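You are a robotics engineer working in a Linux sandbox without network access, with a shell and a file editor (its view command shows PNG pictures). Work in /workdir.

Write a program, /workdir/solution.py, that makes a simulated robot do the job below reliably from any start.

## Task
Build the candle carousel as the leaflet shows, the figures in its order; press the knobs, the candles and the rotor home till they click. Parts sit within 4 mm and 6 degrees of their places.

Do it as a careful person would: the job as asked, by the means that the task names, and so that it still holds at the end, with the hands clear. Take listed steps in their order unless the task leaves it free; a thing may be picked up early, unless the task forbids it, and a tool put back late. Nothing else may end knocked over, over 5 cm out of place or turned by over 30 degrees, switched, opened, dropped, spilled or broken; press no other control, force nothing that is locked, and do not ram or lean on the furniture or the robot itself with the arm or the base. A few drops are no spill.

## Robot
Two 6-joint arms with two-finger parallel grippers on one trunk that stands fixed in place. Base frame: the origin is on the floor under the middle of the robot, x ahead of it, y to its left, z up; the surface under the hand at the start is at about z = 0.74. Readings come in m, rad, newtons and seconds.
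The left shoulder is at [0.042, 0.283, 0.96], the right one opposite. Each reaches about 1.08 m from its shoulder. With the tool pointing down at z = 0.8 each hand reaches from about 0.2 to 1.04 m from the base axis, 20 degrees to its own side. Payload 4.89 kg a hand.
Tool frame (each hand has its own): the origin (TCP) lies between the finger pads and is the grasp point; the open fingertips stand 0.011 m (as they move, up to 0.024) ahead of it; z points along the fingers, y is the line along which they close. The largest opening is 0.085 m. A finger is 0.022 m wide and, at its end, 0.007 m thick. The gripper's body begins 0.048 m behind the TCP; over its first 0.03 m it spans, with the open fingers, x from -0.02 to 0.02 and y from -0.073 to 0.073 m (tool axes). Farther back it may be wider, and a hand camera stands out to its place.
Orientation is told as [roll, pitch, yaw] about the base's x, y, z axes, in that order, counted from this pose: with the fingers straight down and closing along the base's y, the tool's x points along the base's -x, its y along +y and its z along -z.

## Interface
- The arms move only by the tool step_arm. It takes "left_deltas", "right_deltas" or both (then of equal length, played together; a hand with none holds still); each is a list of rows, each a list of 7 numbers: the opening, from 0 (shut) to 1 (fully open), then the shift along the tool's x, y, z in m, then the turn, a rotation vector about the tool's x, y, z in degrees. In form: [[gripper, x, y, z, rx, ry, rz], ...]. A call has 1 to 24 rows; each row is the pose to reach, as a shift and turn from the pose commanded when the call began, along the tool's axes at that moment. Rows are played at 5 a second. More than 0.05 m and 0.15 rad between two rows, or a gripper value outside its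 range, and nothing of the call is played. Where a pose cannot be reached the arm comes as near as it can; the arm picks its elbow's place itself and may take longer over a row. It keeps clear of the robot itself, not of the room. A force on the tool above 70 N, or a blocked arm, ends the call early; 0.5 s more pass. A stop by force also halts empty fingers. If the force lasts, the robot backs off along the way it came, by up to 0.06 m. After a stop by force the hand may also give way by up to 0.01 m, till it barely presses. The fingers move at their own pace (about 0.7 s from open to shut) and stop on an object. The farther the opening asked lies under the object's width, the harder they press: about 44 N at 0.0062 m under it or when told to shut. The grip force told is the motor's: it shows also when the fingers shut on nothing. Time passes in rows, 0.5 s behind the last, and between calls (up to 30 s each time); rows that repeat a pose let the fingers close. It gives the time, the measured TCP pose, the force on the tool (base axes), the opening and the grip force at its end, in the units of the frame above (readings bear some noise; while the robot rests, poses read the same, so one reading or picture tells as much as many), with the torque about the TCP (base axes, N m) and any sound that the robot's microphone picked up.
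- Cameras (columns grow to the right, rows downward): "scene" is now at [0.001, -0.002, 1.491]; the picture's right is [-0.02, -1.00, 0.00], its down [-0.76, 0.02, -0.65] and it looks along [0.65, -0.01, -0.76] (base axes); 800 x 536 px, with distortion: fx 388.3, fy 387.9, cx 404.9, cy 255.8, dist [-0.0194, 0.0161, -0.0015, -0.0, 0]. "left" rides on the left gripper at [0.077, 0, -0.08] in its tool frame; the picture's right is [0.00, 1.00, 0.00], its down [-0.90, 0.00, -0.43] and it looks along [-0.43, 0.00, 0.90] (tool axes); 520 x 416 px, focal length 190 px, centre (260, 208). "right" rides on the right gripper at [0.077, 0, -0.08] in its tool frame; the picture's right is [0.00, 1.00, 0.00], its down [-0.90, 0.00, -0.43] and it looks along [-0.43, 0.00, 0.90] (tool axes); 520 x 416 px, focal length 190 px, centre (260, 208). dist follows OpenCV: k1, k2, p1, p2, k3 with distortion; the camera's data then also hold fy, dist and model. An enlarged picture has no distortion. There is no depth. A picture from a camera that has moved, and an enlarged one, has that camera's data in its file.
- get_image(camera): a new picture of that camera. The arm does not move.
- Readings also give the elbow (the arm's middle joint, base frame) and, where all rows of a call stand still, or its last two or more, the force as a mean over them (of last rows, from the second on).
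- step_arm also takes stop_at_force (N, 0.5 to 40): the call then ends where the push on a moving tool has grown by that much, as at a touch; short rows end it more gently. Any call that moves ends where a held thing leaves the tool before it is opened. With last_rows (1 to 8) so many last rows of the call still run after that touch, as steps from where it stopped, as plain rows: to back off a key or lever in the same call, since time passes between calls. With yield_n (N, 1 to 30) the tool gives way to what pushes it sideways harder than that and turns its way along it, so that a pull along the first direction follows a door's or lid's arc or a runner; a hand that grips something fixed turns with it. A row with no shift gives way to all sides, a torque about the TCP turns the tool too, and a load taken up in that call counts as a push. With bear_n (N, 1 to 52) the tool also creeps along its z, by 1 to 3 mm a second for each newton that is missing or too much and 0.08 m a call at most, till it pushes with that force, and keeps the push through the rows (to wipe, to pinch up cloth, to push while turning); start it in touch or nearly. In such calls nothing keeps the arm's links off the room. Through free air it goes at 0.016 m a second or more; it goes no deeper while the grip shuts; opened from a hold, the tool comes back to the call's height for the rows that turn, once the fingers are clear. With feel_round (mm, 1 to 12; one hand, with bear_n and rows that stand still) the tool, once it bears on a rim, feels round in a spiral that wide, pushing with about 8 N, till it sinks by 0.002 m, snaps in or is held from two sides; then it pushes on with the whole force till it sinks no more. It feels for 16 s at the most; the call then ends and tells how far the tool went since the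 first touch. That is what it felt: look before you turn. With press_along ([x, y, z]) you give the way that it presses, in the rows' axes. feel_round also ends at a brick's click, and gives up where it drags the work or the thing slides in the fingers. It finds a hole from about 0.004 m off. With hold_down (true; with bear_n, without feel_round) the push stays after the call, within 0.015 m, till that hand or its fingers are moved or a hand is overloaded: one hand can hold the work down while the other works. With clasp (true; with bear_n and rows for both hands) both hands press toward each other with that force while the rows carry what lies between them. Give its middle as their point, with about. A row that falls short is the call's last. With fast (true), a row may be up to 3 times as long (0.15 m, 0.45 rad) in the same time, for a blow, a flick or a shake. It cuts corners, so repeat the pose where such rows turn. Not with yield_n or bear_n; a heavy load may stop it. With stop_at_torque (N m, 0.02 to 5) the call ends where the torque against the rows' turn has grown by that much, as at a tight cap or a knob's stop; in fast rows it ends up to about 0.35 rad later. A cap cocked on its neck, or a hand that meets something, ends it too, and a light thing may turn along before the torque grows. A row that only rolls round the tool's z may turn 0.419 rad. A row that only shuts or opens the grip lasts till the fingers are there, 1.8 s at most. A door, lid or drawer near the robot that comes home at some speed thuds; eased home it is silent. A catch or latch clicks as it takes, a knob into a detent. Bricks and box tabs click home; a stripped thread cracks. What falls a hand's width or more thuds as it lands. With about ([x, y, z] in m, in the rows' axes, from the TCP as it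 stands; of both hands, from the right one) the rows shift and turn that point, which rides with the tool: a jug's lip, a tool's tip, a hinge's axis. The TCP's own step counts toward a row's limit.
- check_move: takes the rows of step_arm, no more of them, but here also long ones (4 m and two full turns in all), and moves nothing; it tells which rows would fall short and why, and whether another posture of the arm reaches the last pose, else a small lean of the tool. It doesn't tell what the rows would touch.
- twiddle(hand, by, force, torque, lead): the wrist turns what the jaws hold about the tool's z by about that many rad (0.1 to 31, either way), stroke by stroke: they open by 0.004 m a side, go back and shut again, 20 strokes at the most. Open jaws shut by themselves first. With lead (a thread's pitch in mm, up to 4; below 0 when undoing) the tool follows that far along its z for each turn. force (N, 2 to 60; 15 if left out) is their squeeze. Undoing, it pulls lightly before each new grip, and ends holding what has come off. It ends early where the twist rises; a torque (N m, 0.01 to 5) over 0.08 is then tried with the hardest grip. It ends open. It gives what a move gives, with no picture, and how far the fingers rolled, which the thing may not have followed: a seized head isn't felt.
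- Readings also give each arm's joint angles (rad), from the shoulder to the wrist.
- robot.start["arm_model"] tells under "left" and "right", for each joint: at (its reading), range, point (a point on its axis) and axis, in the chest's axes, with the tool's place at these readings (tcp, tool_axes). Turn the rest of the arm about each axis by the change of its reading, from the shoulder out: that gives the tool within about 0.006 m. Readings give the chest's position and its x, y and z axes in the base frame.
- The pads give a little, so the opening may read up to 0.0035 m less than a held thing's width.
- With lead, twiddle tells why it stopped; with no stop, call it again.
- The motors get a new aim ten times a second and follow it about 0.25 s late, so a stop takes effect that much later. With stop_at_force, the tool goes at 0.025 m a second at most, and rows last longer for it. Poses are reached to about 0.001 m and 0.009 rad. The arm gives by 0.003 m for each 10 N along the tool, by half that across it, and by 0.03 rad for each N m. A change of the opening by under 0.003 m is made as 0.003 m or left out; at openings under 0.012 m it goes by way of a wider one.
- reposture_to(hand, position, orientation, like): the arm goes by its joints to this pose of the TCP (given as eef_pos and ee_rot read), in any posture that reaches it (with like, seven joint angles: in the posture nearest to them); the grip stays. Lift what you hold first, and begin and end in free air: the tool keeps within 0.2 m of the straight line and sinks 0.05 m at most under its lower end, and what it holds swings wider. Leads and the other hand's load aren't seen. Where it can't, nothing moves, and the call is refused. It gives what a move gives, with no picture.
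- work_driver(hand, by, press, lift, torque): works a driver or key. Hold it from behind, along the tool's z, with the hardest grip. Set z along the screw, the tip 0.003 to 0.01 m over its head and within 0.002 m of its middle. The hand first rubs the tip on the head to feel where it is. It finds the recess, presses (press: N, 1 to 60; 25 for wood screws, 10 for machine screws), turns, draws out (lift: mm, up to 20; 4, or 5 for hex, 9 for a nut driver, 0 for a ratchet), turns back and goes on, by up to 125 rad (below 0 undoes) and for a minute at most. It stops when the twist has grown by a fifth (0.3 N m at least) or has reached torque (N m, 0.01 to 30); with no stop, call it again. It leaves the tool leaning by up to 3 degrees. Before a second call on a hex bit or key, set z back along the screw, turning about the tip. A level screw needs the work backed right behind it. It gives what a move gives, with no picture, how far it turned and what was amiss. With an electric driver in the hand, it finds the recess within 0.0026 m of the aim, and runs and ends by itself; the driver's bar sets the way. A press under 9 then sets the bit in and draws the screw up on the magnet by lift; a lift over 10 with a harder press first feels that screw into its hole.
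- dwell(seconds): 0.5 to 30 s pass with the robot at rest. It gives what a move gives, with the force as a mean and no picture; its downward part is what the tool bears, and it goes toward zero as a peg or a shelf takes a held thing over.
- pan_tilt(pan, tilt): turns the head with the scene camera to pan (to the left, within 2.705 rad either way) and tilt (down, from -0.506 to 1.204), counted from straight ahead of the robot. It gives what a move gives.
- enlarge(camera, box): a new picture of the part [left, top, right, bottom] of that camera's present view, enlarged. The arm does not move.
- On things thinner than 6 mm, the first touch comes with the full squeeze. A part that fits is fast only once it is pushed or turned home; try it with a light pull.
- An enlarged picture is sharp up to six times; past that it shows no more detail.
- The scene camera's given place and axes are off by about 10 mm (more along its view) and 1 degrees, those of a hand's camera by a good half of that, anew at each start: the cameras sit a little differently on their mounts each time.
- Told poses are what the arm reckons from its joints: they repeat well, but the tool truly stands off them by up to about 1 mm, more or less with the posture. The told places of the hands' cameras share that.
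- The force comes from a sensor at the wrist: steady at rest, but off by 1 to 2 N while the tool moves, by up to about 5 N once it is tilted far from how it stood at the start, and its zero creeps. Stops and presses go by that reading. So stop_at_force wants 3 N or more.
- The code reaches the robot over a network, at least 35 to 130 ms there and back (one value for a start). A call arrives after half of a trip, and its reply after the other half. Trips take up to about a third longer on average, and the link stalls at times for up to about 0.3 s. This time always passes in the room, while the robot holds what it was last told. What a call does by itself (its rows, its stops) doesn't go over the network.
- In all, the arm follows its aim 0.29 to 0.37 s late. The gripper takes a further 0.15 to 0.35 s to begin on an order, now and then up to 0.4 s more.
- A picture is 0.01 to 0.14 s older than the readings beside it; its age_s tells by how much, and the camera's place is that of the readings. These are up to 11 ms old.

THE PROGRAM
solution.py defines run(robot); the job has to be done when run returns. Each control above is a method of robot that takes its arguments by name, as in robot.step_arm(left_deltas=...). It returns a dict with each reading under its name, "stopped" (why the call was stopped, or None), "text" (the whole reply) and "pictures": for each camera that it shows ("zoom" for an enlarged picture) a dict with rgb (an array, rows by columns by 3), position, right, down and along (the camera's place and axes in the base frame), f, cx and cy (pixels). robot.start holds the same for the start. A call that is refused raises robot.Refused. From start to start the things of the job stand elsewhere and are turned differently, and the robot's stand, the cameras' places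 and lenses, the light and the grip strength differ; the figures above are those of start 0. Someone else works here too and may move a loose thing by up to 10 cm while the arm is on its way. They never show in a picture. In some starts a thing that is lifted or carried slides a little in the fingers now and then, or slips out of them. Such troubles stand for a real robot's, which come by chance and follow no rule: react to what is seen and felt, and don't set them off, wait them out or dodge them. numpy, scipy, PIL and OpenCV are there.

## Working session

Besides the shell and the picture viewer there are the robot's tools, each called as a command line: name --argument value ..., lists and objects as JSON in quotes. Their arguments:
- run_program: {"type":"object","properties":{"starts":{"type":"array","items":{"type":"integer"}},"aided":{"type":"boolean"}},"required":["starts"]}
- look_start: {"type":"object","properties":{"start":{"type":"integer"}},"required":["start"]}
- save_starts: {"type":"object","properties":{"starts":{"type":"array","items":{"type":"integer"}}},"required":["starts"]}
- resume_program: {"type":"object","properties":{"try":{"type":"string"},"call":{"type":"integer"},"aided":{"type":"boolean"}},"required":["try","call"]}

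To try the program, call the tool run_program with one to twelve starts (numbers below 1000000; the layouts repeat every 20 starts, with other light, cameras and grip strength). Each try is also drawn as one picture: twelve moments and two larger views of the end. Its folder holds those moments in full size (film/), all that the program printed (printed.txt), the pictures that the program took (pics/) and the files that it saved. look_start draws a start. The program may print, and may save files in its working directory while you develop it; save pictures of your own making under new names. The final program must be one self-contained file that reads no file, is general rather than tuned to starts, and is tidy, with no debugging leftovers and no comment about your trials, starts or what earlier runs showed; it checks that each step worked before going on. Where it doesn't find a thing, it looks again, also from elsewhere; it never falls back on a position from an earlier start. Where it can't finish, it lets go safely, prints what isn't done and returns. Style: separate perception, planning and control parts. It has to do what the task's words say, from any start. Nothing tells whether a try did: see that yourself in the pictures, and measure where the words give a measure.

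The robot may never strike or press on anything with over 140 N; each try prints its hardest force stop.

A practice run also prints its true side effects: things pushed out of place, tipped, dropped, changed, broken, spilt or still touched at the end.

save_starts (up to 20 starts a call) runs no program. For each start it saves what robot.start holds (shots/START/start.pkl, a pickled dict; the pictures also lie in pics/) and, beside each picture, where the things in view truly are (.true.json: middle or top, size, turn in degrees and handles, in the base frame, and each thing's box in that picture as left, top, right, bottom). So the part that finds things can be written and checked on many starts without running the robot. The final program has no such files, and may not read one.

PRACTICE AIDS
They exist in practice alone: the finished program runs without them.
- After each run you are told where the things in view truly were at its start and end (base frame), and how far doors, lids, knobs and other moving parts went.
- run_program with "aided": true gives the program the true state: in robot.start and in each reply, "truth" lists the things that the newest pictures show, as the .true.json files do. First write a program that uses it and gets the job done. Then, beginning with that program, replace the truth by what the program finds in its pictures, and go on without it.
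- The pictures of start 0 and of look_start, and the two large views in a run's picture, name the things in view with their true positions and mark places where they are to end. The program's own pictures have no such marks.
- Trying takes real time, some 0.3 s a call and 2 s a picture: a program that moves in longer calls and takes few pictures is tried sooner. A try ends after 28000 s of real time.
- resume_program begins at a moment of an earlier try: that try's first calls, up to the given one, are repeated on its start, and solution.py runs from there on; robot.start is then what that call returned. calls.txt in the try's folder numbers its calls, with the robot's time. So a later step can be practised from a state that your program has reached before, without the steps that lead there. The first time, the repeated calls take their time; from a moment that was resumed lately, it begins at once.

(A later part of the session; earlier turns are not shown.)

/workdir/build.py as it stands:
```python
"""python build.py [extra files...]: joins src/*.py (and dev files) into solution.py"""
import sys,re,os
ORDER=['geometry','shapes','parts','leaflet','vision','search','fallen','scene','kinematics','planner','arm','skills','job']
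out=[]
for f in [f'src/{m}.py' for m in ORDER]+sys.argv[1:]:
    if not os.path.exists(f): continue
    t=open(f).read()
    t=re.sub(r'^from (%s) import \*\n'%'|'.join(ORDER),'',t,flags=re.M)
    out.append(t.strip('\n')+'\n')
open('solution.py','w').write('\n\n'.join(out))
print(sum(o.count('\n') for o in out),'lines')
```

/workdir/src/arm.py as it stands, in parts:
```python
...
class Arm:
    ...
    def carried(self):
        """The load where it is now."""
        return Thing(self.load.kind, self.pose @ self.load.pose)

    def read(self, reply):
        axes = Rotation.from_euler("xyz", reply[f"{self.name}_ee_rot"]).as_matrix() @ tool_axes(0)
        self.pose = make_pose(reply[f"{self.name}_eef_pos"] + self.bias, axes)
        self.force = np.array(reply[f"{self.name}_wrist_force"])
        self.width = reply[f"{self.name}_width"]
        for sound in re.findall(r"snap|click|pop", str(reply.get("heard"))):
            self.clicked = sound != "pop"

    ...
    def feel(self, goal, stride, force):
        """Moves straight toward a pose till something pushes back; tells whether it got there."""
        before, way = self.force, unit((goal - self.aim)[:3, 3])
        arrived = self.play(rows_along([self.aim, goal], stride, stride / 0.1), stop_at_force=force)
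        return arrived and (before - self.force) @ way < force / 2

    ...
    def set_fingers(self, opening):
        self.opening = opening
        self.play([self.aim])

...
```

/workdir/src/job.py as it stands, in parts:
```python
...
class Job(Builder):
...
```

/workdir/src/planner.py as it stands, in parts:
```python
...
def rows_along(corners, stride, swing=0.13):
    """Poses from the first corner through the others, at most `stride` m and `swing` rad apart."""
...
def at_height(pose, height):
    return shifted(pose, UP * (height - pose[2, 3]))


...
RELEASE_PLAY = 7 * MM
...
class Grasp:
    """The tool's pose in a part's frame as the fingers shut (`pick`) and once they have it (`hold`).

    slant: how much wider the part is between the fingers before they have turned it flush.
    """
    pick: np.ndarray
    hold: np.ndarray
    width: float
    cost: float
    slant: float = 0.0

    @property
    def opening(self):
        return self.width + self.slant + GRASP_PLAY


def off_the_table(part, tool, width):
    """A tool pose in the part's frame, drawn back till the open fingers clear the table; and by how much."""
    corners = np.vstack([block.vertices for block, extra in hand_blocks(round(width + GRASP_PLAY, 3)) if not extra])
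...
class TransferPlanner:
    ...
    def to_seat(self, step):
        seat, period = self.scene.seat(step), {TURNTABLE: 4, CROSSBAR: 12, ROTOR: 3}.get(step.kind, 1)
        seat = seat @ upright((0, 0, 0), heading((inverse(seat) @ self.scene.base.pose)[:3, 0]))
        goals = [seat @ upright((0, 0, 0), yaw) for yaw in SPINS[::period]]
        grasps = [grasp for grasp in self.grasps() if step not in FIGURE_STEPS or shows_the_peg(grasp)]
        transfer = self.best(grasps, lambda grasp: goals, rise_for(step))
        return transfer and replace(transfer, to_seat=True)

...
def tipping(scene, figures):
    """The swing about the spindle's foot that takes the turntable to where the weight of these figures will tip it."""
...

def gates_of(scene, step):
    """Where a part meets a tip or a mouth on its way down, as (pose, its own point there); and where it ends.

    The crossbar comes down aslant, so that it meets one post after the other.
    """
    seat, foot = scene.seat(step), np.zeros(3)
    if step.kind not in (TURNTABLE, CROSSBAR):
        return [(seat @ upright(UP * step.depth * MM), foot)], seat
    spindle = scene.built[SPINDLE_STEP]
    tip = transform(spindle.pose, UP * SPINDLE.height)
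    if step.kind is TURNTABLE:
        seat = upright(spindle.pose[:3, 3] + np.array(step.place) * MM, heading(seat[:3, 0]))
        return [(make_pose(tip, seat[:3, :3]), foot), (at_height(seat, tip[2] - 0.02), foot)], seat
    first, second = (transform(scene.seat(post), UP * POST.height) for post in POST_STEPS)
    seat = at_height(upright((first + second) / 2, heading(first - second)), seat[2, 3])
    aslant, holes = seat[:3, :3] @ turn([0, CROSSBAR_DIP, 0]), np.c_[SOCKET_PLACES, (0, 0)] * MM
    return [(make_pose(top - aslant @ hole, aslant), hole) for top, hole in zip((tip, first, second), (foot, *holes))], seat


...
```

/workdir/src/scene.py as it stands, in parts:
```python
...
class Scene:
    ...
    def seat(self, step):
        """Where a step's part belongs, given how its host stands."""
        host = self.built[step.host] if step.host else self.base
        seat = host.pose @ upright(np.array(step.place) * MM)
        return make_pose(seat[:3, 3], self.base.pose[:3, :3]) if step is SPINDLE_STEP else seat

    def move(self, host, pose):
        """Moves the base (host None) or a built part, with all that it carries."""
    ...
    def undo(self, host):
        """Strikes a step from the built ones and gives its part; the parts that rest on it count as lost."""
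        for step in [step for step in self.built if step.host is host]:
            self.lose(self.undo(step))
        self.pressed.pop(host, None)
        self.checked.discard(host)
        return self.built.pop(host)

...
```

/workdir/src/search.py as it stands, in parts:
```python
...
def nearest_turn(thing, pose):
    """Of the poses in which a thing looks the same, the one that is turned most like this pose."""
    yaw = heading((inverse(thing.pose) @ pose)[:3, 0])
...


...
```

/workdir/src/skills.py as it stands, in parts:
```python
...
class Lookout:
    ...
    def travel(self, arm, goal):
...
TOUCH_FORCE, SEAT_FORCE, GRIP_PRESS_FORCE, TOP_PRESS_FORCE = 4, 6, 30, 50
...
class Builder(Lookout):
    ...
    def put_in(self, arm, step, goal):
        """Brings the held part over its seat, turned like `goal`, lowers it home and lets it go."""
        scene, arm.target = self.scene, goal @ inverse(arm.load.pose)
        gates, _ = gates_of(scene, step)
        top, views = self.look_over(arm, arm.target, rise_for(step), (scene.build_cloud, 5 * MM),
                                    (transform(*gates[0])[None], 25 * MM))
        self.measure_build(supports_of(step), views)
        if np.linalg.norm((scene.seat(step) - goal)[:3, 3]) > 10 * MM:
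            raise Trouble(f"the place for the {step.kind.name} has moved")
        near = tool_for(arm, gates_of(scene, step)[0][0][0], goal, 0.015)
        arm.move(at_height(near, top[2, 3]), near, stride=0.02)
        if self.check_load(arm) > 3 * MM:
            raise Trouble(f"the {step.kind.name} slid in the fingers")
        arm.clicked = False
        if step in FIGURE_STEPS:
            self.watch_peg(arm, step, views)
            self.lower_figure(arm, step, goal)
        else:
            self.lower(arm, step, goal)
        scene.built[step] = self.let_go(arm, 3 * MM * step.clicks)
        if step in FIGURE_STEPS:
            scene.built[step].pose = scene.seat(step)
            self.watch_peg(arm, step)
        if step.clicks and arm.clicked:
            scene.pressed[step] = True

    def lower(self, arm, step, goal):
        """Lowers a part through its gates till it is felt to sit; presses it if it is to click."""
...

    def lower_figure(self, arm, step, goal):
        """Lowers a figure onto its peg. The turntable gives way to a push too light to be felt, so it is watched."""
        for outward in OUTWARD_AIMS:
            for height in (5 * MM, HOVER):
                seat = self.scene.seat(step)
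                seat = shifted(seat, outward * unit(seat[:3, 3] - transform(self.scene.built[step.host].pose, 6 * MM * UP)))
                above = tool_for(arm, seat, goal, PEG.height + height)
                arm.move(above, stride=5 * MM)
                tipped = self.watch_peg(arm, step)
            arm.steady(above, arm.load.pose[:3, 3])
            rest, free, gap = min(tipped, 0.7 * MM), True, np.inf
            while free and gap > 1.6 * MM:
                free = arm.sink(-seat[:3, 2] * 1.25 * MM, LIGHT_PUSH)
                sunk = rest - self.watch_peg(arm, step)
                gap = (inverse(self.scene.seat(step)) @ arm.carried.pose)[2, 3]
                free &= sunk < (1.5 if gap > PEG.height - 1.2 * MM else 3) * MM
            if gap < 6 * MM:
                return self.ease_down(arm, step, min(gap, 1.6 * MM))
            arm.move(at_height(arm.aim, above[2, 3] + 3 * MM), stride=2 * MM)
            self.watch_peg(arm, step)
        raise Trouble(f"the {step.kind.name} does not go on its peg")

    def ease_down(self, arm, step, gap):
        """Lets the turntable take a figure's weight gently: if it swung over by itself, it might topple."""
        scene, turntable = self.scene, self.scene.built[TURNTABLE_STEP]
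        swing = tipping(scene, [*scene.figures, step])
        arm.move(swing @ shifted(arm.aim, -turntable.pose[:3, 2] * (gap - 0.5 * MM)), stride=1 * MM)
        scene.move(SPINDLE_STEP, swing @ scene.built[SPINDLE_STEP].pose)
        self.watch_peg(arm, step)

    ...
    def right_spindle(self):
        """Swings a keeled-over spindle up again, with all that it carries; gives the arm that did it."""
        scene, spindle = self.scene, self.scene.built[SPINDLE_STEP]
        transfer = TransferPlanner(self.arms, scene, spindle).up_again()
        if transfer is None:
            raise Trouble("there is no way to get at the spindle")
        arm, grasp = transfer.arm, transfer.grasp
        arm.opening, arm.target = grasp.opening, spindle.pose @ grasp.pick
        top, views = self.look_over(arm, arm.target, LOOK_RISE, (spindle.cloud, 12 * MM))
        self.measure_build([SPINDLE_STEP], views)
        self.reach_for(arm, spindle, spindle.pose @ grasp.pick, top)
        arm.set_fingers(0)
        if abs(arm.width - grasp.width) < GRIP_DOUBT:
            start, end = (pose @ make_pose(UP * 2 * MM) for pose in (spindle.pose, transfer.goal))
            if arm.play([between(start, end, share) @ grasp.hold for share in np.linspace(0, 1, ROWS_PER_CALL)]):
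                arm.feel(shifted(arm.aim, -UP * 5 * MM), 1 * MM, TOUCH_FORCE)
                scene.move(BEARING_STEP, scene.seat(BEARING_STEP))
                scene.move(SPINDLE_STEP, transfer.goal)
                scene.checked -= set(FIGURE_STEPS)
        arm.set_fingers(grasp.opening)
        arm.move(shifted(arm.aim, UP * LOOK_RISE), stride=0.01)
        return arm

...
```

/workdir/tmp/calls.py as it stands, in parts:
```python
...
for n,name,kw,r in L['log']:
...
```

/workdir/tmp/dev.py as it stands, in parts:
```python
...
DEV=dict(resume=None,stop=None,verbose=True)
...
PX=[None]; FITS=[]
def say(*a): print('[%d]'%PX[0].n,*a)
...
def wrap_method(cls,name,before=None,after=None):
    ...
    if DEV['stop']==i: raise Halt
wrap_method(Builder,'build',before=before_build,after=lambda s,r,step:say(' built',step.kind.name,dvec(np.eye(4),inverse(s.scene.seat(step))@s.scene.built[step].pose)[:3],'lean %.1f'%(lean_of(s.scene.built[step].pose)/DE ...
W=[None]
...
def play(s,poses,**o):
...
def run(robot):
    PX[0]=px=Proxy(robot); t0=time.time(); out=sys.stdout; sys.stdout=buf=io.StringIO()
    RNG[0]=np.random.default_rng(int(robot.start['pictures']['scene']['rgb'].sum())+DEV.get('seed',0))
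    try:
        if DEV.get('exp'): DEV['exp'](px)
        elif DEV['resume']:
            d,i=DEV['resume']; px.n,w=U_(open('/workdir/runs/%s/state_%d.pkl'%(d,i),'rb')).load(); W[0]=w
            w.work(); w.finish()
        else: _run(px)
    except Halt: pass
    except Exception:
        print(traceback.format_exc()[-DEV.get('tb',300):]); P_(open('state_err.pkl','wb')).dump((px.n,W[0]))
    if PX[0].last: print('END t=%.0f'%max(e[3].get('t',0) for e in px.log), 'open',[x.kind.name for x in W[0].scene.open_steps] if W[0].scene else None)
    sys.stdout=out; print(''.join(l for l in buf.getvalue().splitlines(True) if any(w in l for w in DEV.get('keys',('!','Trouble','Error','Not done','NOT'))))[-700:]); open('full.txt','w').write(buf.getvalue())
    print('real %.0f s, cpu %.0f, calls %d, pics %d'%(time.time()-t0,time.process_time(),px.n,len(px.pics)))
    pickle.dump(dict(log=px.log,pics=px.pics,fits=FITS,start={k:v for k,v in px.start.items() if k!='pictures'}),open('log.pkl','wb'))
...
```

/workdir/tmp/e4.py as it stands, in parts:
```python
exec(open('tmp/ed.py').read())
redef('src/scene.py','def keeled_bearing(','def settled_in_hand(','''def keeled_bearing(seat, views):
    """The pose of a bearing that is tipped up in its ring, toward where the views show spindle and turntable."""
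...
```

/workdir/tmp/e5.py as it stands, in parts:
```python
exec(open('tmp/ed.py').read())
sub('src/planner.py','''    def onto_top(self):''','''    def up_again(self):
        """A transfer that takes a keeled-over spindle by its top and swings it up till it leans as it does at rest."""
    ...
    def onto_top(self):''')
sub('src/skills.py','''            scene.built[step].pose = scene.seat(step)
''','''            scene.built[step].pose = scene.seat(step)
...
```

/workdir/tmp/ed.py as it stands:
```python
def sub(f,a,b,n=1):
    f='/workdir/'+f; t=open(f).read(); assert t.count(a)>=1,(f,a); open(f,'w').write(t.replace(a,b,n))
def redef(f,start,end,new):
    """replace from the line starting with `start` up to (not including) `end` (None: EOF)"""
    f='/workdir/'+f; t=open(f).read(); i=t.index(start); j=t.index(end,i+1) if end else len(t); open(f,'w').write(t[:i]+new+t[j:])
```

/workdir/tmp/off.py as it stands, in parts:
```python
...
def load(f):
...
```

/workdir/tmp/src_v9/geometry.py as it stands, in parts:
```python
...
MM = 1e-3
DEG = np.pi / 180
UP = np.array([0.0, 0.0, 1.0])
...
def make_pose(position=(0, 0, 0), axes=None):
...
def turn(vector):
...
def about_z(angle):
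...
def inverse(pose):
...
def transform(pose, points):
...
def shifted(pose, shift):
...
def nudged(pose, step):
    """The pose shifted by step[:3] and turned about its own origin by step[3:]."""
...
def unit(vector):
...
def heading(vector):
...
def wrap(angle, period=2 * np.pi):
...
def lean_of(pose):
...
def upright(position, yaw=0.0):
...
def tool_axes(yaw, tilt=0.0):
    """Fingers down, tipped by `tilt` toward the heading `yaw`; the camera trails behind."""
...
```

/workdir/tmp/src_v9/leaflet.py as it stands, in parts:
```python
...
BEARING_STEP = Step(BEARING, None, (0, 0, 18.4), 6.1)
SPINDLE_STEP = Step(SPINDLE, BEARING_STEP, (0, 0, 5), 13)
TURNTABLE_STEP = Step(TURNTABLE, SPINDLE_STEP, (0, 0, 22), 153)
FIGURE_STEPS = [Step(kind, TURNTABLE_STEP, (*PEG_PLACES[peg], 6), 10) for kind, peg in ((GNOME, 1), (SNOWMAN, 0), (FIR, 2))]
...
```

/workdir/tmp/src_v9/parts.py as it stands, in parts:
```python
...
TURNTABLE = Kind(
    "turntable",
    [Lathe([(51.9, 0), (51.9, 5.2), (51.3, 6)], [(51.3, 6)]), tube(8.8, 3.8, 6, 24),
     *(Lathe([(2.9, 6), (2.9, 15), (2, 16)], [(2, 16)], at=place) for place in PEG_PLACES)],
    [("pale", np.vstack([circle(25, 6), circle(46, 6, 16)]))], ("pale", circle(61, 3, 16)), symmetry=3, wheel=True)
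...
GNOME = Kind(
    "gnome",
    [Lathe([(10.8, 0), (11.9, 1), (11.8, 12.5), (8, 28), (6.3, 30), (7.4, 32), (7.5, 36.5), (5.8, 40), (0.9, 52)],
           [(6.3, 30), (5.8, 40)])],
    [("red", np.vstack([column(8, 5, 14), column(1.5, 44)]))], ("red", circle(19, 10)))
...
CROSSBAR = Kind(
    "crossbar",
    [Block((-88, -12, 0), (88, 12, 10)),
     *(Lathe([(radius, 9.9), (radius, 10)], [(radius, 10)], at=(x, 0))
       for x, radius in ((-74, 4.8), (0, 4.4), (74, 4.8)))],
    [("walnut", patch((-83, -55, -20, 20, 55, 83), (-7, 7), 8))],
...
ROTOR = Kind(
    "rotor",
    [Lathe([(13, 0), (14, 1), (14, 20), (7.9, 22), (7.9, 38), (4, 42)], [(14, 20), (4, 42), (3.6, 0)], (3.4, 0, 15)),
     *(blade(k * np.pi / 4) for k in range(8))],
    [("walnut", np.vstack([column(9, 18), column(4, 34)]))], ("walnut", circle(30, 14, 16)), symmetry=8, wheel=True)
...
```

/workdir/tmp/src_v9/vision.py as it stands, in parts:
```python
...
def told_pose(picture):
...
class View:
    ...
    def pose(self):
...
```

```bash
cd /workdir && cat > tmp/e6.py <<'E'
exec(open('tmp/ed.py').read())
sub('src/skills.py','''        """Lets the turntable take a figure's weight gently: if it swung over by itself, it might topple."""
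        scene, turntable = self.scene, self.scene.built[TURNTABLE_STEP]
        swing = tipping(scene, [*scene.figures, step])
        arm.move(swing @ shifted(arm.aim, -turntable.pose[:3, 2] * (gap - 0.5 * MM)), stride=1 * MM)
''','''        """Sets a figure flush and lets the turntable take its weight gently: if it swung over, it might keel over."""
        scene, figure = self.scene, arm.carried.pose
        swing, axis = tipping(scene, [*scene.figures, step]), scene.built[TURNTABLE_STEP].pose[:3, 2]
        flush = nudged(figure, np.r_[-axis * (gap - 0.6 * MM), np.cross(figure[:3, 2], axis)])
        arm.move(swing @ flush @ inverse(figure) @ arm.aim, stride=1 * MM)
''')
E
python tmp/e6.py && cat > tmp/cycle.py <<'E'
DEV['only']=[0,1,2,3]; DEV['keys']=('Error','END'); DEV['maxrec']=9; DEV['verbose']=False
_ck=Builder.check; CYC=[0]
def tr(tag,arm):
    px=PX[0]; r=px._r.enlarge(camera=arm.name,box=[60,40,460,360]); px.n+=1
    cv2.imwrite('peek_%d.jpg'%px.n,r['pictures']['zoom']['rgb'][...,::-1])
    T=r.get('truth',[]); T=T['things'] if isinstance(T,dict) else T
    say('TR ',tag,*['%s %s %s'%(t['name'].split()[-1][:4],(np.array(t['centre'])*1000).round().astype(int),t.get('tilt')) for t in T if t['name'].split()[-1] in ('bearing','spindle','turntable','gnome')])
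def check(self,arm,step):
    _ck(self,arm,step)
    if step is FIGURE_STEPS[0] and CYC[0]<DEV.get('cycles',14):
        CYC[0]+=1; self.scene.loose.insert(0,self.scene.undo(step))
Builder.check=check
_lg=Builder.let_go
def let_go(self,arm,push=0.0):
    if arm.load.kind is not GNOME or TURNTABLE_STEP not in self.scene.built: return _lg(self,arm,push)
    arm.play([at_height(arm.aim, max(arm.aim[2, 3], arm.pose[2, 3] - push))]); tr('held',arm)
    part, arm.load, arm.target = arm.carried, None, None
    arm.set_fingers(arm.width + RELEASE_PLAY); tr('open',arm)
    arm.move(shifted(arm.aim, UP * 0.03), stride=0.01); tr('up  ',arm)
    return part
Builder.let_go=let_go
wrap_method(Builder,'right_spindle',before=lambda s:say('RIGHTING lean %.0f'%(lean_of(s.scene.built[SPINDLE_STEP].pose)/DEG)))
E
python build.py tmp/dev.py tmp/cycle.py
```

```text
3004 lines
```

run_program --starts '[47,28]' --aided true

```text
start 47: the program ran to its end; ended at 341 s after 252 calls; force stops 0; side effects: none; picture: runs/038_start47/film.png
truly, at the start (base frame, m): carousel base middle [0.518, -0.02, 0.756], turned -1.0 degrees; spindle bearing middle [0.597, -0.309, 0.749], turned 121.0 degrees; carousel spindle middle [0.757, -0.238, 0.832], turned 94.0 degrees; carousel turntable middle [0.54, 0.168, 0.752], turned -73.0 degrees; wooden fir middle [0.866, -0.394, 0.766], turned 148.0 degrees; wooden snowman middle [0.634, -0.17, 0.763], turned 145.0 degrees; wooden gnome middle [0.62, -0.359, 0.766], turned -85.0 degrees; carousel post middle [0.752, -0.17, 0.819], turned 94.0 degrees; carousel post middle [0.762, -0.307, 0.819], turned 94.0 degrees; carousel crossbar middle [0.726, -0.062, 0.745], turned 18.0 degrees; post knob middle [0.66, 0.028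, 0.749], turned 78.0 degrees; post knob middle [0.621, -0.255, 0.749], turned -63.0 degrees; carousel rotor middle [0.725, 0.227, 0.761], turned 108.0 degrees; carousel candle middle [0.701, -0.173, 0.778], turned 94.0 degrees; carousel candle middle [0.704, -0.219, 0.778], turned 94.0 degrees; carousel candle middle [0.707, -0.265, 0.778], turned 94.0 degrees
truly, at the end (base frame, m): carousel base middle [0.518, -0.02, 0.756], turned -1.0 degrees; spindle bearing middle [0.518, -0.02, 0.767], turned 121.0 degrees; carousel spindle middle [0.519, -0.028, 0.85], turned 89.0 degrees; carousel turntable middle [0.519, -0.023, 0.796], turned 6.0 degrees; wooden fir middle [0.866, -0.394, 0.766], turned 148.0 degrees; wooden snowman middle [0.634, -0.17, 0.763], turned 145.0 degrees; wooden gnome middle [0.523, -0.062, 0.813], turned -40.0 degrees; carousel post middle [0.752, -0.17, 0.819], turned 94.0 degrees; carousel post middle [0.762, -0.307, 0.819], turned 94.0 degrees; carousel crossbar middle [0.726, -0.062, 0.745], turned 18.0 degrees; post knob middle [0.66, 0.028, 0.749], turned 78.0 degrees; post knob middle [0.621, -0.255, 0.749], turned -63.0 degrees; carousel rotor middle [0.725, 0.227, 0.761], turned 108.0 degrees; carousel candle middle [0.701, -0.173, 0.778], turned 94.0 degrees; carousel candle middle [0.704, -0.219, 0.778], turned 94.0 degrees; carousel candle middle [0.707, -0.265, 0.778], turned 94.0 degrees
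END t=341 open ['gnome']

real 387 s, cpu 42, calls 252, pics 106

start 28: the program ran to its end; ended at 325 s after 232 calls; force stops 0; side effects: none; picture: runs/038_start28/film.png
truly, at the start (base frame, m): carousel base middle [0.585, -0.07, 0.756], turned 90.0 degrees; spindle bearing middle [0.683, 0.102, 0.749], turned 135.0 degrees; carousel spindle middle [0.465, 0.17, 0.832], turned -88.0 degrees; carousel turntable middle [0.848, -0.163, 0.752], turned -61.0 degrees; wooden fir middle [0.589, 0.249, 0.766], turned 102.0 degrees; wooden snowman middle [0.711, 0.178, 0.763], turned -55.0 degrees; wooden gnome middle [0.355, 0.226, 0.766], turned 54.0 degrees; carousel post middle [0.468, 0.101, 0.819], turned -88.0 degrees; carousel post middle [0.462, 0.239, 0.819], turned -88.0 degrees; carousel crossbar middle [0.436, -0.029, 0.745], turned 101.0 degrees; post knob middle [0.74, -0.14, 0.749], turned -142.0 degrees; post knob middle [0.796, -0.02, 0.749], turned -124.0 degrees; carousel rotor middle [0.601, -0.298, 0.761], turned 179.0 degrees; carousel candle middle [0.52, 0.103, 0.778], turned -88.0 degrees; carousel candle middle [0.518, 0.149, 0.778], turned -88.0 degrees; carousel candle middle [0.516, 0.195, 0.778], turned -88.0 degrees
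truly, at the end (base frame, m): carousel base middle [0.585, -0.07, 0.756], turned 90.0 degrees; spindle bearing middle [0.585, -0.071, 0.767], turned 134.0 degrees; carousel spindle middle [0.576, -0.068, 0.85], turned -90.0 degrees; carousel turntable middle [0.582, -0.07, 0.797], turned -93.0 degrees; wooden fir middle [0.589, 0.249, 0.766], turned 102.0 degrees; wooden snowman middle [0.711, 0.178, 0.763], turned -55.0 degrees; wooden gnome middle [0.543, -0.067, 0.812], turned -170.0 degrees; carousel post middle [0.468, 0.101, 0.819], turned -88.0 degrees; carousel post middle [0.462, 0.239, 0.819], turned -88.0 degrees; carousel crossbar middle [0.436, -0.029, 0.745], turned 101.0 degrees; post knob middle [0.74, -0.14, 0.749], turned -142.0 degrees; post knob middle [0.796, -0.02, 0.749], turned -124.0 degrees; carousel rotor middle [0.601, -0.298, 0.761], turned 179.0 degrees; carousel candle middle [0.52, 0.103, 0.778], turned -88.0 degrees; carousel candle middle [0.518, 0.149, 0.778], turned -88.0 degrees; carousel candle middle [0.516, 0.195, 0.778], turned -88.0 degrees
END t=325 open ['gnome']

real 358 s, cpu 43, calls 232, pics 97
```

```bash
cd /workdir && tail -14 runs/038_start47/full.txt | cut -c1-220;  grep "TR " runs/038_start28/full.txt
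```

```text
[234]   sink True F [ 0.1  0.9 -0.9] part [  4.6 -37.8  52.5]
[235]   peg tipped -0.7 fig out/on/up [ 0.8  2.  -8.3] lean 1.1 z 45.4
[236]   sink True F [-0.1  1.1 -1. ] part [  4.6 -37.7  51.3]
[237]   peg tipped -0.7 fig out/on/up [ 0.6  2.3 -9.4] lean 1.0 z 45.3
[239]   peg tipped -3.1 fig out/on/up [ 0.8  2.1 -9.3] lean 5.0 z 45.5
[241] TR  held bear [518 -20 767] 0 spin [519 -27 850] 4 turn [519 -23 796] 4 gnom [523 -61 815] 5
[243] TR  open bear [518 -20 767] 1 spin [519 -28 850] 5 turn [519 -23 796] 5 gnom [523 -62 813] 5
[245] TR  up   bear [518 -20 767] 1 spin [519 -28 850] 5 turn [519 -23 796] 5 gnom [523 -62 813] 5
[246]   peg tipped -3.5 fig out/on/up [  0.   0. -10.] lean 5.6 z 45.6
[252]   home gnome [0.3 0.3 0.1 0.1 0.6 0. ]
[252]   UNDO gnome
4.,  34.]])), symmetry=0, wheel=False, telltale=(18, 7)), host=None, place=(0, 0, 18.4), depth=6.1, clicks=False), place=(0, 0, 5), depth=13, clicks=False), place=(0, 0, 22), depth=153, clicks=False), place=(np.float64(-

END t=341 open ['gnome']
[221] TR  held bear [585 -71 767] 0 spin [579 -68 850] 4 turn [583 -70 796] 4 gnom [545 -67 814] 4
[223] TR  open bear [585 -71 767] 1 spin [576 -68 850] 6 turn [582 -70 797] 8 gnom [543 -67 812] 8
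[225] TR  up   bear [585 -71 767] 1 spin [576 -68 850] 6 turn [582 -70 797] 8 gnom [543 -67 812] 8
```

```bash
cd /workdir && python - <<'E'
exec(open('tmp/ed.py').read())
sub('tmp/dev.py',"after=lambda s,r,step:say(' built'","after=lambda s,r,step:step in s.scene.built and say(' built'")
sub('tmp/dev.py',"print(traceback.format_exc()[-DEV.get('tb',300):])","print('Error',traceback.format_exc()[-DEV.get('tb',300):])")
E
python build.py tmp/dev.py tmp/cycle.py
```

```text
3004 lines
```

run_program --starts '[47,28]' --aided true

```text
start 47: the program ran to its end; ended at 1032 s after 1096 calls; force stops 0; side effects: none; picture: runs/039_start47/film.png
truly, at the start (base frame, m): carousel base middle [0.518, -0.02, 0.756], turned -1.0 degrees; spindle bearing middle [0.597, -0.309, 0.749], turned 121.0 degrees; carousel spindle middle [0.757, -0.238, 0.832], turned 94.0 degrees; carousel turntable middle [0.54, 0.168, 0.752], turned -73.0 degrees; wooden fir middle [0.866, -0.394, 0.766], turned 148.0 degrees; wooden snowman middle [0.634, -0.17, 0.763], turned 145.0 degrees; wooden gnome middle [0.62, -0.359, 0.766], turned -85.0 degrees; carousel post middle [0.752, -0.17, 0.819], turned 94.0 degrees; carousel post middle [0.762, -0.307, 0.819], turned 94.0 degrees; carousel crossbar middle [0.726, -0.062, 0.745], turned 18.0 degrees; post knob middle [0.66, 0.028, 0.749], turned 78.0 degrees; post knob middle [0.621, -0.255, 0.749], turned -63.0 degrees; carousel rotor middle [0.725, 0.227, 0.761], turned 108.0 degrees; carousel candle middle [0.701, -0.173, 0.778], turned 94.0 degrees; carousel candle middle [0.704, -0.219, 0.778], turned 94.0 degrees; carousel candle middle [0.707, -0.265, 0.778], turned 94.0 degrees
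truly, at the end (base frame, m): carousel base middle [0.518, -0.02, 0.756], turned -1.0 degrees; spindle bearing middle [0.517, -0.02, 0.767], turned 118.0 degrees; carousel spindle middle [0.51, -0.024, 0.85], turned 89.0 degrees; carousel turntable middle [0.514, -0.021, 0.796], turned -71.0 degrees; wooden fir middle [0.866, -0.394, 0.766], turned 148.0 degrees; wooden snowman middle [0.634, -0.17, 0.763], turned 145.0 degrees; wooden gnome middle [0.478, -0.034, 0.813], turned -79.0 degrees; carousel post middle [0.752, -0.17, 0.819], turned 94.0 degrees; carousel post middle [0.762, -0.307, 0.819], turned 94.0 degrees; carousel crossbar middle [0.726, -0.062, 0.745], turned 18.0 degrees; post knob middle [0.66, 0.028, 0.749], turned 78.0 degrees; post knob middle [0.621, -0.255, 0.749], turned -63.0 degrees; carousel rotor middle [0.725, 0.227, 0.761], turned 108.0 degrees; carousel candle middle [0.701, -0.173, 0.778], turned 94.0 degrees; carousel candle middle [0.704, -0.219, 0.778], turned 94.0 degrees; carousel candle middle [0.707, -0.265, 0.778], turned 94.0 degrees
END t=1032 open []

real 1683 s, cpu 142, calls 1096, pics 506

start 28: the program ran to its end; ended at 717 s after 402 calls; force stops 0; side effects: none; picture: runs/039_start28/film.png
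truly, at the start (base frame, m): carousel base middle [0.585, -0.07, 0.756], turned 90.0 degrees; spindle bearing middle [0.683, 0.102, 0.749], turned 135.0 degrees; carousel spindle middle [0.465, 0.17, 0.832], turned -88.0 degrees; carousel turntable middle [0.848, -0.163, 0.752], turned -61.0 degrees; wooden fir middle [0.589, 0.249, 0.766], turned 102.0 degrees; wooden snowman middle [0.711, 0.178, 0.763], turned -55.0 degrees; wooden gnome middle [0.355, 0.226, 0.766], turned 54.0 degrees; carousel post middle [0.468, 0.101, 0.819], turned -88.0 degrees; carousel post middle [0.462, 0.239, 0.819], turned -88.0 degrees; carousel crossbar middle [0.436, -0.029, 0.745], turned 101.0 degrees; post knob middle [0.74, -0.14, 0.749], turned -142.0 degrees; post knob middle [0.796, -0.02, 0.749], turned -124.0 degrees; carousel rotor middle [0.601, -0.298, 0.761], turned 179.0 degrees; carousel candle middle [0.52, 0.103, 0.778], turned -88.0 degrees; carousel candle middle [0.518, 0.149, 0.778], turned -88.0 degrees; carousel candle middle [0.516, 0.195, 0.778], turned -88.0 degrees
truly, at the end (base frame, m): carousel base middle [0.585, -0.07, 0.756], turned 90.0 degrees; spindle bearing middle [0.584, -0.07, 0.767], turned 132.0 degrees; carousel spindle middle [0.575, -0.07, 0.85], turned -95.0 degrees; carousel turntable middle [0.581, -0.07, 0.797], turned -95.0 degrees; wooden fir middle [0.589, 0.249, 0.766], turned 102.0 degrees; wooden snowman middle [0.72, 0.099, 0.763], turned -44.0 degrees; wooden gnome middle [0.542, -0.067, 0.813], turned -95.0 degrees; carousel post middle [0.468, 0.101, 0.819], turned -88.0 degrees; carousel post middle [0.462, 0.239, 0.819], turned -88.0 degrees; carousel crossbar middle [0.436, -0.029, 0.745], turned 101.0 degrees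; post knob middle [0.74, -0.14, 0.749], turned -142.0 degrees; post knob middle [0.796, -0.02, 0.749], turned -124.0 degrees; carousel rotor middle [0.601, -0.298, 0.761], turned 179.0 degrees; carousel candle middle [0.52, 0.103, 0.778], turned -88.0 degrees; carousel candle middle [0.518, 0.149, 0.778], turned -88.0 degrees; carousel candle middle [0.516, 0.195, 0.778], turned -88.0 degrees
END t=717 open []

real 818 s, cpu 78, calls 402, pics 160
```

```bash
cd /workdir && for k in 47 28; do grep "TR \|Trouble\|RIGHT" runs/039_start$k/full.txt | sed -E 's/\[[0-9 -]{7,}\]//g' | awk '/held/{printf "\n"} {printf "%s ; ", $0}' | sed -E 's/\[[0-9]+\] TR +//g; s/  +/ /g' | cut -c1-260; echo; done
```

```text
held bear 0 spin 4 turn 4 gnom 4 ; open bear 1 spin 5 turn 5 gnom 5 ; up bear 1 spin 5 turn 5 gnom 5 ; 
held bear 0 spin 5 turn 5 gnom 5 ; open bear 0 spin 5 turn 7 gnom 7 ; up bear 1 spin 6 turn 7 gnom 7 ; 
held bear 0 spin 5 turn 5 gnom 5 ; open bear 0 spin 5 turn 5 gnom 5 ; up bear 0 spin 5 turn 5 gnom 5 ; 
held bear 0 spin 5 turn 5 gnom 4 ; open bear 1 spin 6 turn 6 gnom 6 ; up bear 1 spin 6 turn 6 gnom 6 ; 
held bear 0 spin 5 turn 5 gnom 5 ; open bear 1 spin 6 turn 7 gnom 7 ; up bear 0 spin 5 turn 6 gnom 6 ; 
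held bear 0 spin 5 turn 5 gnom 4 ; open bear 0 spin 5 turn 6 gnom 6 ; up bear 0 spin 5 turn 6 gnom 6 ; 
held bear 0 spin 5 turn 5 gnom 4 ; open bear 1 spin 6 turn 7 gnom 7 ; up bear 1 spin 6 turn 7 gnom 7 ; 
held bear 0 spin 5 turn 5 gnom 4 ; open bear 0 spin 5 turn 6 gnom 6 ; up bear 0 spin 5 turn 6 gnom 6 ; 
held bear 0 spin 5 turn 5 gnom 4 ; open bear 1 spin 6 turn 6 gnom 6 ; up bear 1 spin 5 turn 6 gnom 6 ; 
held bear 0 spin 5 turn 5 gnom 4 ; open bear 1 spin 6 turn 6 gnom 6 ; up bear 0 spin 6 turn 6 gnom 6 ; 
held bear 0 spin 5 turn 5 gnom 4 ; open bear 1 spin 6 turn 6 gnom 6 ; up bear 1 spin 6 turn 6 gnom 6 ; 
held bear 0 spin 5 turn 5 gnom 4 ; open bear 1 spin 6 turn 6 gnom 6 ; up bear 1 spin 6 turn 6 gnom 6 ; 
held bear 0 spin 5 turn 5 gnom 5 ; open bear 1 spin 6 turn 6 gnom 6 ; up bear 0 spin 5 turn 6 gnom 6 ; 
held bear 1 spin 6 turn 6 gnom 4 ; open bear 1 spin 6 turn 6 gnom 6 ; up bear 1 spin 6 turn 6 gnom 6 ; 
held bear 0 spin 5 turn 5 gnom 4 ; open bear 1 spin 6 turn 6 gnom 6 ; up bear 1 spin 6 turn 6 gnom 6 ; 

Trouble: the fingers met something. ; 
held bear 0 spin 5 turn 5 gnom 5 ; open bear 9 spin 14 turn 14 gnom 14 ; up bear 21 spin 23 turn 23 gnom 23 ; Trouble: the turntable is not where it was. ; [306] RIGHTING lean 35 ; Trouble: the spindle has keeled over. ; [337] RIGHTING lean 35 ; Trouble: the s
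```

```bash
cd /workdir && sed -n '/STEP 3/,$p' runs/039_start28/full.txt | cut -c1-170 | grep -v "sink True" ; python tmp/calls.py 039_start28 285 345 | cut -c1-200
```

```text
[239] STEP 3 gnome 
[239]  plan gnome left pick 135/25/0 place -15/28/-3 cost 2.5 
[260]   peg tipped -1.9 fig out/on/up [-0.  -0.2 14.2] lean 4.2 z 45.9
[262]   peg tipped -1.9 fig out/on/up [ 0.6 -0.   5.1] lean 4.3 z 45.8
[264]   peg tipped -1.8 fig out/on/up [ 0.7 -0.   2.4] lean 4.1 z 45.6
[266]   peg tipped -1.7 fig out/on/up [ 0.6 -0.3  1.1] lean 3.9 z 45.6
[268]   peg tipped -1.9 fig out/on/up [ 0.9 -0.   0.3] lean 4.2 z 45.6
[270]   peg tipped -1.8 fig out/on/up [ 1.  -0.3 -0.9] lean 4.1 z 45.7
[272]   peg tipped -2.2 fig out/on/up [ 0.6 -0.2 -1.4] lean 4.8 z 45.8
[274]   peg tipped -2.1 fig out/on/up [ 0.2  0.2 -3. ] lean 4.6 z 45.7
[276]   peg tipped -2.5 fig out/on/up [ 0.3  0.6 -4. ] lean 5.2 z 45.6
[278]   peg tipped -2.3 fig out/on/up [ 0.7  0.3 -5.2] lean 4.8 z 45.5
[280]   peg tipped -2.8 fig out/on/up [ 0.5 -0.1 -5.6] lean 5.4 z 45.4
[282]   peg tipped -2.7 fig out/on/up [-0.6  0.2 -6.6] lean 5.5 z 45.4
[284]   peg tipped -2.6 fig out/on/up [-0.4 -0.1 -8. ] lean 5.3 z 45.4
[286]   peg tipped -3.4 fig out/on/up [-0.4 -0.3 -8.9] lean 6.3 z 45.5
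[288]   peg tipped -3.0 fig out/on/up [-0.2  0.8 -9.1] lean 5.2 z 45.4
[290] TR  held bear [585 -70 767] 0 spin [579 -68 850] 5 turn [582 -69 796] 5 gnom [545 -69 814] 5
[292] TR  open bear [584 -70 768] 9 spin [565 -64 849] 14 turn [577 -68 797] 14 gnom [537 -66 808] 14
[294] TR  up   bear [582 -70 769] 21 spin [550 -66 846] 23 turn [570 -69 796] 23 gnom [528 -66 801] 23
Trouble: the turntable is not where it was.
[306]   home gnome [-0.5  0.6  1.   0.3  0.3 -0. ]
[306] RIGHTING lean 35
[327]   home gnome [-0.6  0.6  0.7  0.6  0.1 -0. ]
Trouble: the spindle has keeled over.
[337] RIGHTING lean 35
[361]   home gnome [-0.8  0.3  2.2  0.7  1.5  0. ]
Trouble: the spindle has keeled over.
[371] RIGHTING lean 35
[391]   home gnome [-0.5  0.5  0.2  0.2  0.4  0. ]
[391]  recovered; loose:  []
The carousel is built.
END t=717 open []
285 left 1 t457.3 [ 0.54  -0.064  0.816] [ -2.7 -28.3 -13.8] F [0.3 1.5 0.4] w23.2 last [ 0.     0.001 -0.     0.001  0.     0.     0.   ] 
287 left 5 t459.3 [ 0.539 -0.068  0.816] [  1.1 -29.7 -15.2] F [0.1 1.9 0. ] w23.2 last [ 0.    -0.    -0.003  0.    -3.101 -1.05   1.371] 
289 left 1 t460.5 [ 0.539 -0.068  0.816] [  1.1 -29.7 -15.2] F [ 0.2  1.9 -0.1] w23.2 last [ 0. -0.  0. -0.  0.  0.  0.] 
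291 left 1 t461.9 [ 0.539 -0.067  0.817] [  1.1 -29.7 -15.2] F [ 0.3  2.  -0.1] w30.1 last [0.355 0.    0.    0.    0.    0.    0.   ] 
293 left 5 t463.7 [ 0.539 -0.068  0.847] [  1.1 -29.7 -15.2] F [0. 2. 0.] w30.1 last [ 0.355 -0.015  0.001 -0.026  0.     0.     0.   ] 
296 left 24 t469.6 [ 0.539 -0.068  0.965] [  1.1 -29.7 -15.2] F [ 0.4  1.9 -0.1] w30.1 last [ 0.355 -0.058  0.002 -0.102  0.     0.     0.   ] 
297 left 3 t470.9 [ 0.539 -0.067  0.979] [  1.1 -29.7 -15.2] F [0.2 1.5 0.2] w30.1 last [ 0.355 -0.007  0.    -0.013  0.     0.     0.   ] 
298 left 1 t472.6 [ 0.539 -0.067  0.979] [  1.1 -29.7 -15.2] F [0.2 1.5 0.1] w84.8 last [1. 0. 0. 0. 0. 0. 0.] 
299 left 19 t477.2 [ 0.57  -0.111  1.017] [  0. -25.  70.] F [-1.1  1.1  1.2] w84.8 last [  1.     -0.054  -0.033  -0.014 -38.147   4.476 -75.68 ] 
301 left 16 t481.3 [ 0.498 -0.086  1.   ] [  0.2 -40.3  10.1] F [-0.4  2.5  0.8] w84.8 last [  1.      0.008   0.076   0.015  32.329 -13.592  50.738] 
303 left 16 t485.4 [ 0.538 -0.014  1.008] [ -0.2 -35.  -49.9] F [ 1.2  0.1 -0.3] w84.8 last [ 1.    -0.043  0.063  0.028 36.625  4.593 47.609] 
305 left 16 t489.5 [ 0.598 -0.03   1.017] [   0.   -25.  -110.1] F [ 1.5 -1.6 -0.6] w84.8 last [ 1.    -0.048  0.037  0.022 30.008  9.088 52.038] 
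307 left 19 t496.7 [ 0.498 -0.03   0.955] [   1.6   19.7 -179.9] F [-0.2  1.3  0.2] w16.0 last [ 0.188 -0.006 -0.095  0.072  1.778 37.894 72.105] 
309 left 3 t498.1 [ 0.496 -0.101  0.956] [   1.6   19.7 -179.9] F [-0.3  1.9  0.2] w16.0 last [ 0.188 -0.     0.07   0.    -0.045  0.028  0.021] 
311 left 2 t499.6 [ 0.496 -0.066  0.955] [   1.7   20.2 -179.9] F [-0.2  1.2  0.4] w16.0 last [ 0.188 -0.001 -0.035 -0.     0.171  0.606 -0.045] 
312 left 13 t502.9 [ 0.496 -0.066  0.894] [   1.6   20.2 -179.9] F [-0.5  1.7  0.6] w16.0 last [ 0.188 -0.021 -0.002  0.057  0.037  0.058  0.001] 
313 left 1 t504.2 [ 0.496 -0.066  0.894] [   1.6   20.2 -179.9] F [-0.6  1.6  0.3] w5.9 last [0. 0. 0. 0. 0. 0. 0.] 
314 left 24 t509.7 [ 0.573 -0.07   0.92 ] [  0.4 -10.2 180. ] F [ 0.4 -0.9 -0.9] w5.9 last [  0.      0.082   0.004   0.003   1.289 -30.907  -0.268] 
315 left 5 t511.6 [ 0.574 -0.069  0.918] [  0.4 -10.2 180. ] F [ 0.  -0.5  1. ] w5.9 last [ 0.     0.001 -0.     0.005  0.     0.     0.   ] stopped in row 5 (left hand): the force on the tool changed
316 left 1 t512.9 [ 0.574 -0.069  0.918] [  0.4 -10.2 180. ] F [-0.3 -0.5  0.5] w16.0 last [0.188 0.    0.    0.    0.    0.    0.   ] 
317 left 7 t515.0 [ 0.573 -0.07   0.978] [  0.4 -10.2 180. ] F [ 0.5 -0.8  0. ] w16.0 last [ 0.188 -0.011  0.    -0.059  0.     0.     0.   ] 
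318 left 1 t517.0 [ 0.573 -0.07   0.978] [  0.4 -10.2 180. ] F [ 0.5 -0.9 -0.1] w85.1 last [1. 0. 0. 0. 0. 0. 0.] 
319 left 24 t522.6 [ 0.571 -0.094  1.001] [  0.1 -19.3 -30. ] F [-0.1  1.2 -0.1] w85.1 last [   1.      -0.006    0.024   -0.022  -38.278   -2.571 -145.096] 
320 left 18 t526.9 [ 0.57  -0.11   1.017] [  0.  -25.   69.7] F [-1.1  1.6  0.5] w85.1 last [  1.     -0.012  -0.015  -0.012 -37.544  -4.173 -92.734] 
322 left 16 t531.0 [ 0.498 -0.085  1.   ] [  0.3 -40.1   9.7] F [-0.6  2.7  0.6] w85.1 last [  1.      0.008   0.076   0.015  32.285 -13.608  50.681] 
324 left 16 t535.1 [ 0.537 -0.014  1.007] [ -0.1 -35.3 -49.9] F [ 1.1  0.5 -0.3] w85.1 last [ 1.    -0.043  0.063  0.027 36.567  4.531 47.55 ] 
326 left 16 t539.1 [ 0.598 -0.03   1.016] [   0.  -25. -110.] F [ 1.5 -1.6 -0.5] w85.1 last [ 1.    -0.048  0.037  0.021 30.055  9.147 52.021] 
328 left 1 t541.5 [ 0.598 -0.03   1.016] [   0.  -25. -110.] F [ 1.3 -1.5 -0.4] w85.1 last [1. 0. 0. 0. 0. 0. 0.] 
329 left 24 t547.1 [ 0.575 -0.095  1.006] [ -0.1 -25.   35.5] F [-0.8  2.3  0.8] w85.1 last [   1.      -0.058   -0.       0.038  -61.436   -0.002 -131.768] 
330 left 9 t549.7 [ 0.569 -0.11   1.004] [  0.3 -25.   69.7] F [-1.1  1.9  1. ] w85.1 last [  1.      0.013  -0.009  -0.004 -14.629  -0.001 -31.373] 
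332 left 16 t553.8 [ 0.498 -0.085  0.986] [  0.3 -40.2  10. ] F [-0.1  3.2  0.5] w85.1 last [  1.      0.008   0.076   0.015  32.344 -13.641  50.664] 
334 left 16 t557.9 [ 0.537 -0.015  0.994] [ -0.1 -35.1 -49.7] F [ 1.1  0.3 -0.7] w85.1 last [ 1.    -0.043  0.063  0.027 36.631  4.555 47.609] 
336 left 16 t561.9 [ 0.598 -0.03   1.004] [  -0.3  -25.2 -109.9] F [ 1.5 -1.7 -0.6] w85.1 last [ 1.    -0.048  0.037  0.021 30.056  9.107 52.069] 
338 left 24 t568.5 [0.38  0.62  1.201] [0.2 0.1 0.1] F [ 0.3 -0.5  0.2] w85.1 last [   1.       0.403   -0.428   -0.405  -24.037   16.739 -107.987] 
339 left 4 t570.0 [0.38  0.62  1.201] [0.1 0.  0.1] F [ 0.2 -0.3 -0.1] w85.1 last [ 1.  0.  0.  0. -0. -0.  0.] 
340 right 24 t576.4 [ 0.475 -0.144  0.999] [  1.9  15.9 145.7] F [ 0.  -0.2  1.2] w16.0 last [   0.188   -0.096    0.476    0.198   19.462    8.027 -143.81 ] 
341 right 9 t579.0 [ 0.497 -0.031  0.951] [  2.1  19.4 179.9] F [-0.7 -0.4  2.1] w16.0 last [  0.188  -0.057  -0.107   0.03   10.158   4.593 -32.946] 
343 right 3 t580.4 [ 0.499 -0.101  0.957] [   1.6   19.4 -179.9] F [ 0.  -0.4  0.7] w16.0 last [ 0.188  0.003  0.07  -0.002  0.265  0.196 -0.024] 
345 right 2 t581.8 [ 0.496 -0.065  0.956] [   1.9   19.8 -179.8] F [ 0.8 -0.2  1.6] w16.0 last [ 0.188 -0.002 -0.036 -0.    -0.079  0.208  0.026] 
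```

```bash
cd /workdir && cat > tmp/e7.py <<'E'
exec(open('tmp/ed.py').read())
sub('src/scene.py','''        """Where a step's part belongs, given how its host stands."""
        host = self.built[step.host] if step.host else self.base
        seat = host.pose @ upright(np.array(step.place) * MM)
        return make_pose(seat[:3, 3], self.base.pose[:3, :3]) if step is SPINDLE_STEP else seat
''','''        """Where a step's part belongs, given how its host stands; the first figure's peg is to face the front."""
        host = self.built[step.host] if step.host else self.base
        seat = host.pose @ upright(np.array(step.place) * MM)
        if step is TURNTABLE_STEP:
            return seat @ upright((0, 0, 0), heading(self.front @ seat[:3, :3]) - heading(FIGURE_STEPS[0].place))
        return make_pose(seat[:3, 3], self.base.pose[:3, :3]) if step is SPINDLE_STEP else seat
''')
sub('src/scene.py','''    @property
    def figures(self):''','''    @property
    def front(self):
        """The way from the base toward the robot."""
        return unit(self.base.middle * (-1, -1, 0))

    @property
    def figures(self):''')
sub('src/planner.py','''{TURNTABLE: 4, CROSSBAR: 12, ROTOR: 3}.get(step.kind, 1)
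        seat = seat @ upright((0, 0, 0), heading((inverse(seat) @ self.scene.base.pose)[:3, 0]))
''','''{TURNTABLE: 8, CROSSBAR: 12, ROTOR: 3}.get(step.kind, 1)
        if step is not TURNTABLE_STEP:
            seat = seat @ upright((0, 0, 0), heading((inverse(seat) @ self.scene.base.pose)[:3, 0]))
''')
sub('src/planner.py','''def gates_of(scene, step):''','''def wedging(scene, spindle, side):
    """Poses of a seated spindle that shove its bearing against the ring's wall on one side, and leave it leaning there.

    A bearing that stands free in the ring may tip over under the weight of a single figure.
    """
    centre = at_height(scene.seat(BEARING_STEP), spindle[2, 3])[:3, 3]
    plumb = make_pose(centre, turn(np.cross(spindle[:3, 2], UP)) @ spindle[:3, :3])
    return [nudged(plumb, np.r_[(side * shove + UP * lift) * MM, np.cross(UP, side) * lean * DEG])
            for shove, lift, lean in ((0, 1, -2), (2.3, 1, -2), (2.3, 1, -2), (1, 0.3, 4))]


def gates_of(scene, step):''')
sub('src/skills.py','''            self.lower(arm, step, goal)
        scene.built[step] = self.let_go(arm, 3 * MM * step.clicks)
''','''            self.lower(arm, step, goal)
        if step is SPINDLE_STEP:
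            self.wedge_bearing(arm, inverse(arm.load.pose), about_z(-15 * DEG) @ scene.front)
        scene.built[step] = self.let_go(arm, 3 * MM * step.clicks)
        if step is TURNTABLE_STEP:
            scene.built[step].pose = nearest_turn(scene.built[step], scene.seat(step))
''')
sub('src/skills.py','''    def lower_figure(self''','''    def wedge_bearing(self, arm, hold, side):
        """hold: the tool's pose in the frame of the spindle that it holds."""
        poses = [pose @ hold for pose in wedging(self.scene, arm.pose @ inverse(hold), side)]
        arm.play(rows_along([arm.aim, *poses], 2 * MM))

    def lower_figure(self''')
sub('src/skills.py','''                arm.feel(shifted(arm.aim, -UP * 5 * MM), 1 * MM, TOUCH_FORCE)
''','''                arm.feel(shifted(arm.aim, -UP * 5 * MM), 1 * MM, TOUCH_FORCE)
                self.wedge_bearing(arm, grasp.hold, unit(spindle.pose[:3, 2] * (1, 1, 0)))
''')
E
python tmp/e7.py && cat >> tmp/cycle.py <<'E'
DEV['cycles']=4
_fin=Job.finish
def finish(self):
    arm=self.working_arm; sp=self.scene.built[SPINDLE_STEP].pose; top=transform(sp,UP*.175); d=unit(sp[:3,2]*(1,1,0))
    yaw=wrap(heading(d)+np.pi/2,np.pi); axes=tool_axes(yaw); p=top-d*.018+UP*.016
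    arm.opening=0.; self.travel(arm,make_pose(p+UP*.08,axes)); arm.move(make_pose(p,axes),stride=.01)
    px=PX[0]
    for k in range(1,16):
        arm.move(make_pose(p+d*(.002+.002*k)-UP*.0004*k,axes),stride=.001)
        P=px.start['pictures']['scene']; l=transform(inverse(told_pose(P)),self.scene.base.middle+UP*.06); u,v=l[:2]/l[2]*P['f']+(P['cx'],P['cy'])
        r=px._r.enlarge(camera='scene',box=[int(u-100),int(v-67),int(u+100),int(v+67)]); px.n+=1
        T=r.get('truth',[]); T=T['things'] if isinstance(T,dict) else T; T={t['name'].split()[-1]:t.get('tilt') for t in T}
        say('PUSH',2*k,[T.get(x) for x in('bearing','spindle','turntable')])
        if (T.get('spindle') or 0)>28: break
    raise Halt
Job.finish=finish
E
python build.py tmp/dev.py tmp/cycle.py
```

```text
3049 lines
```

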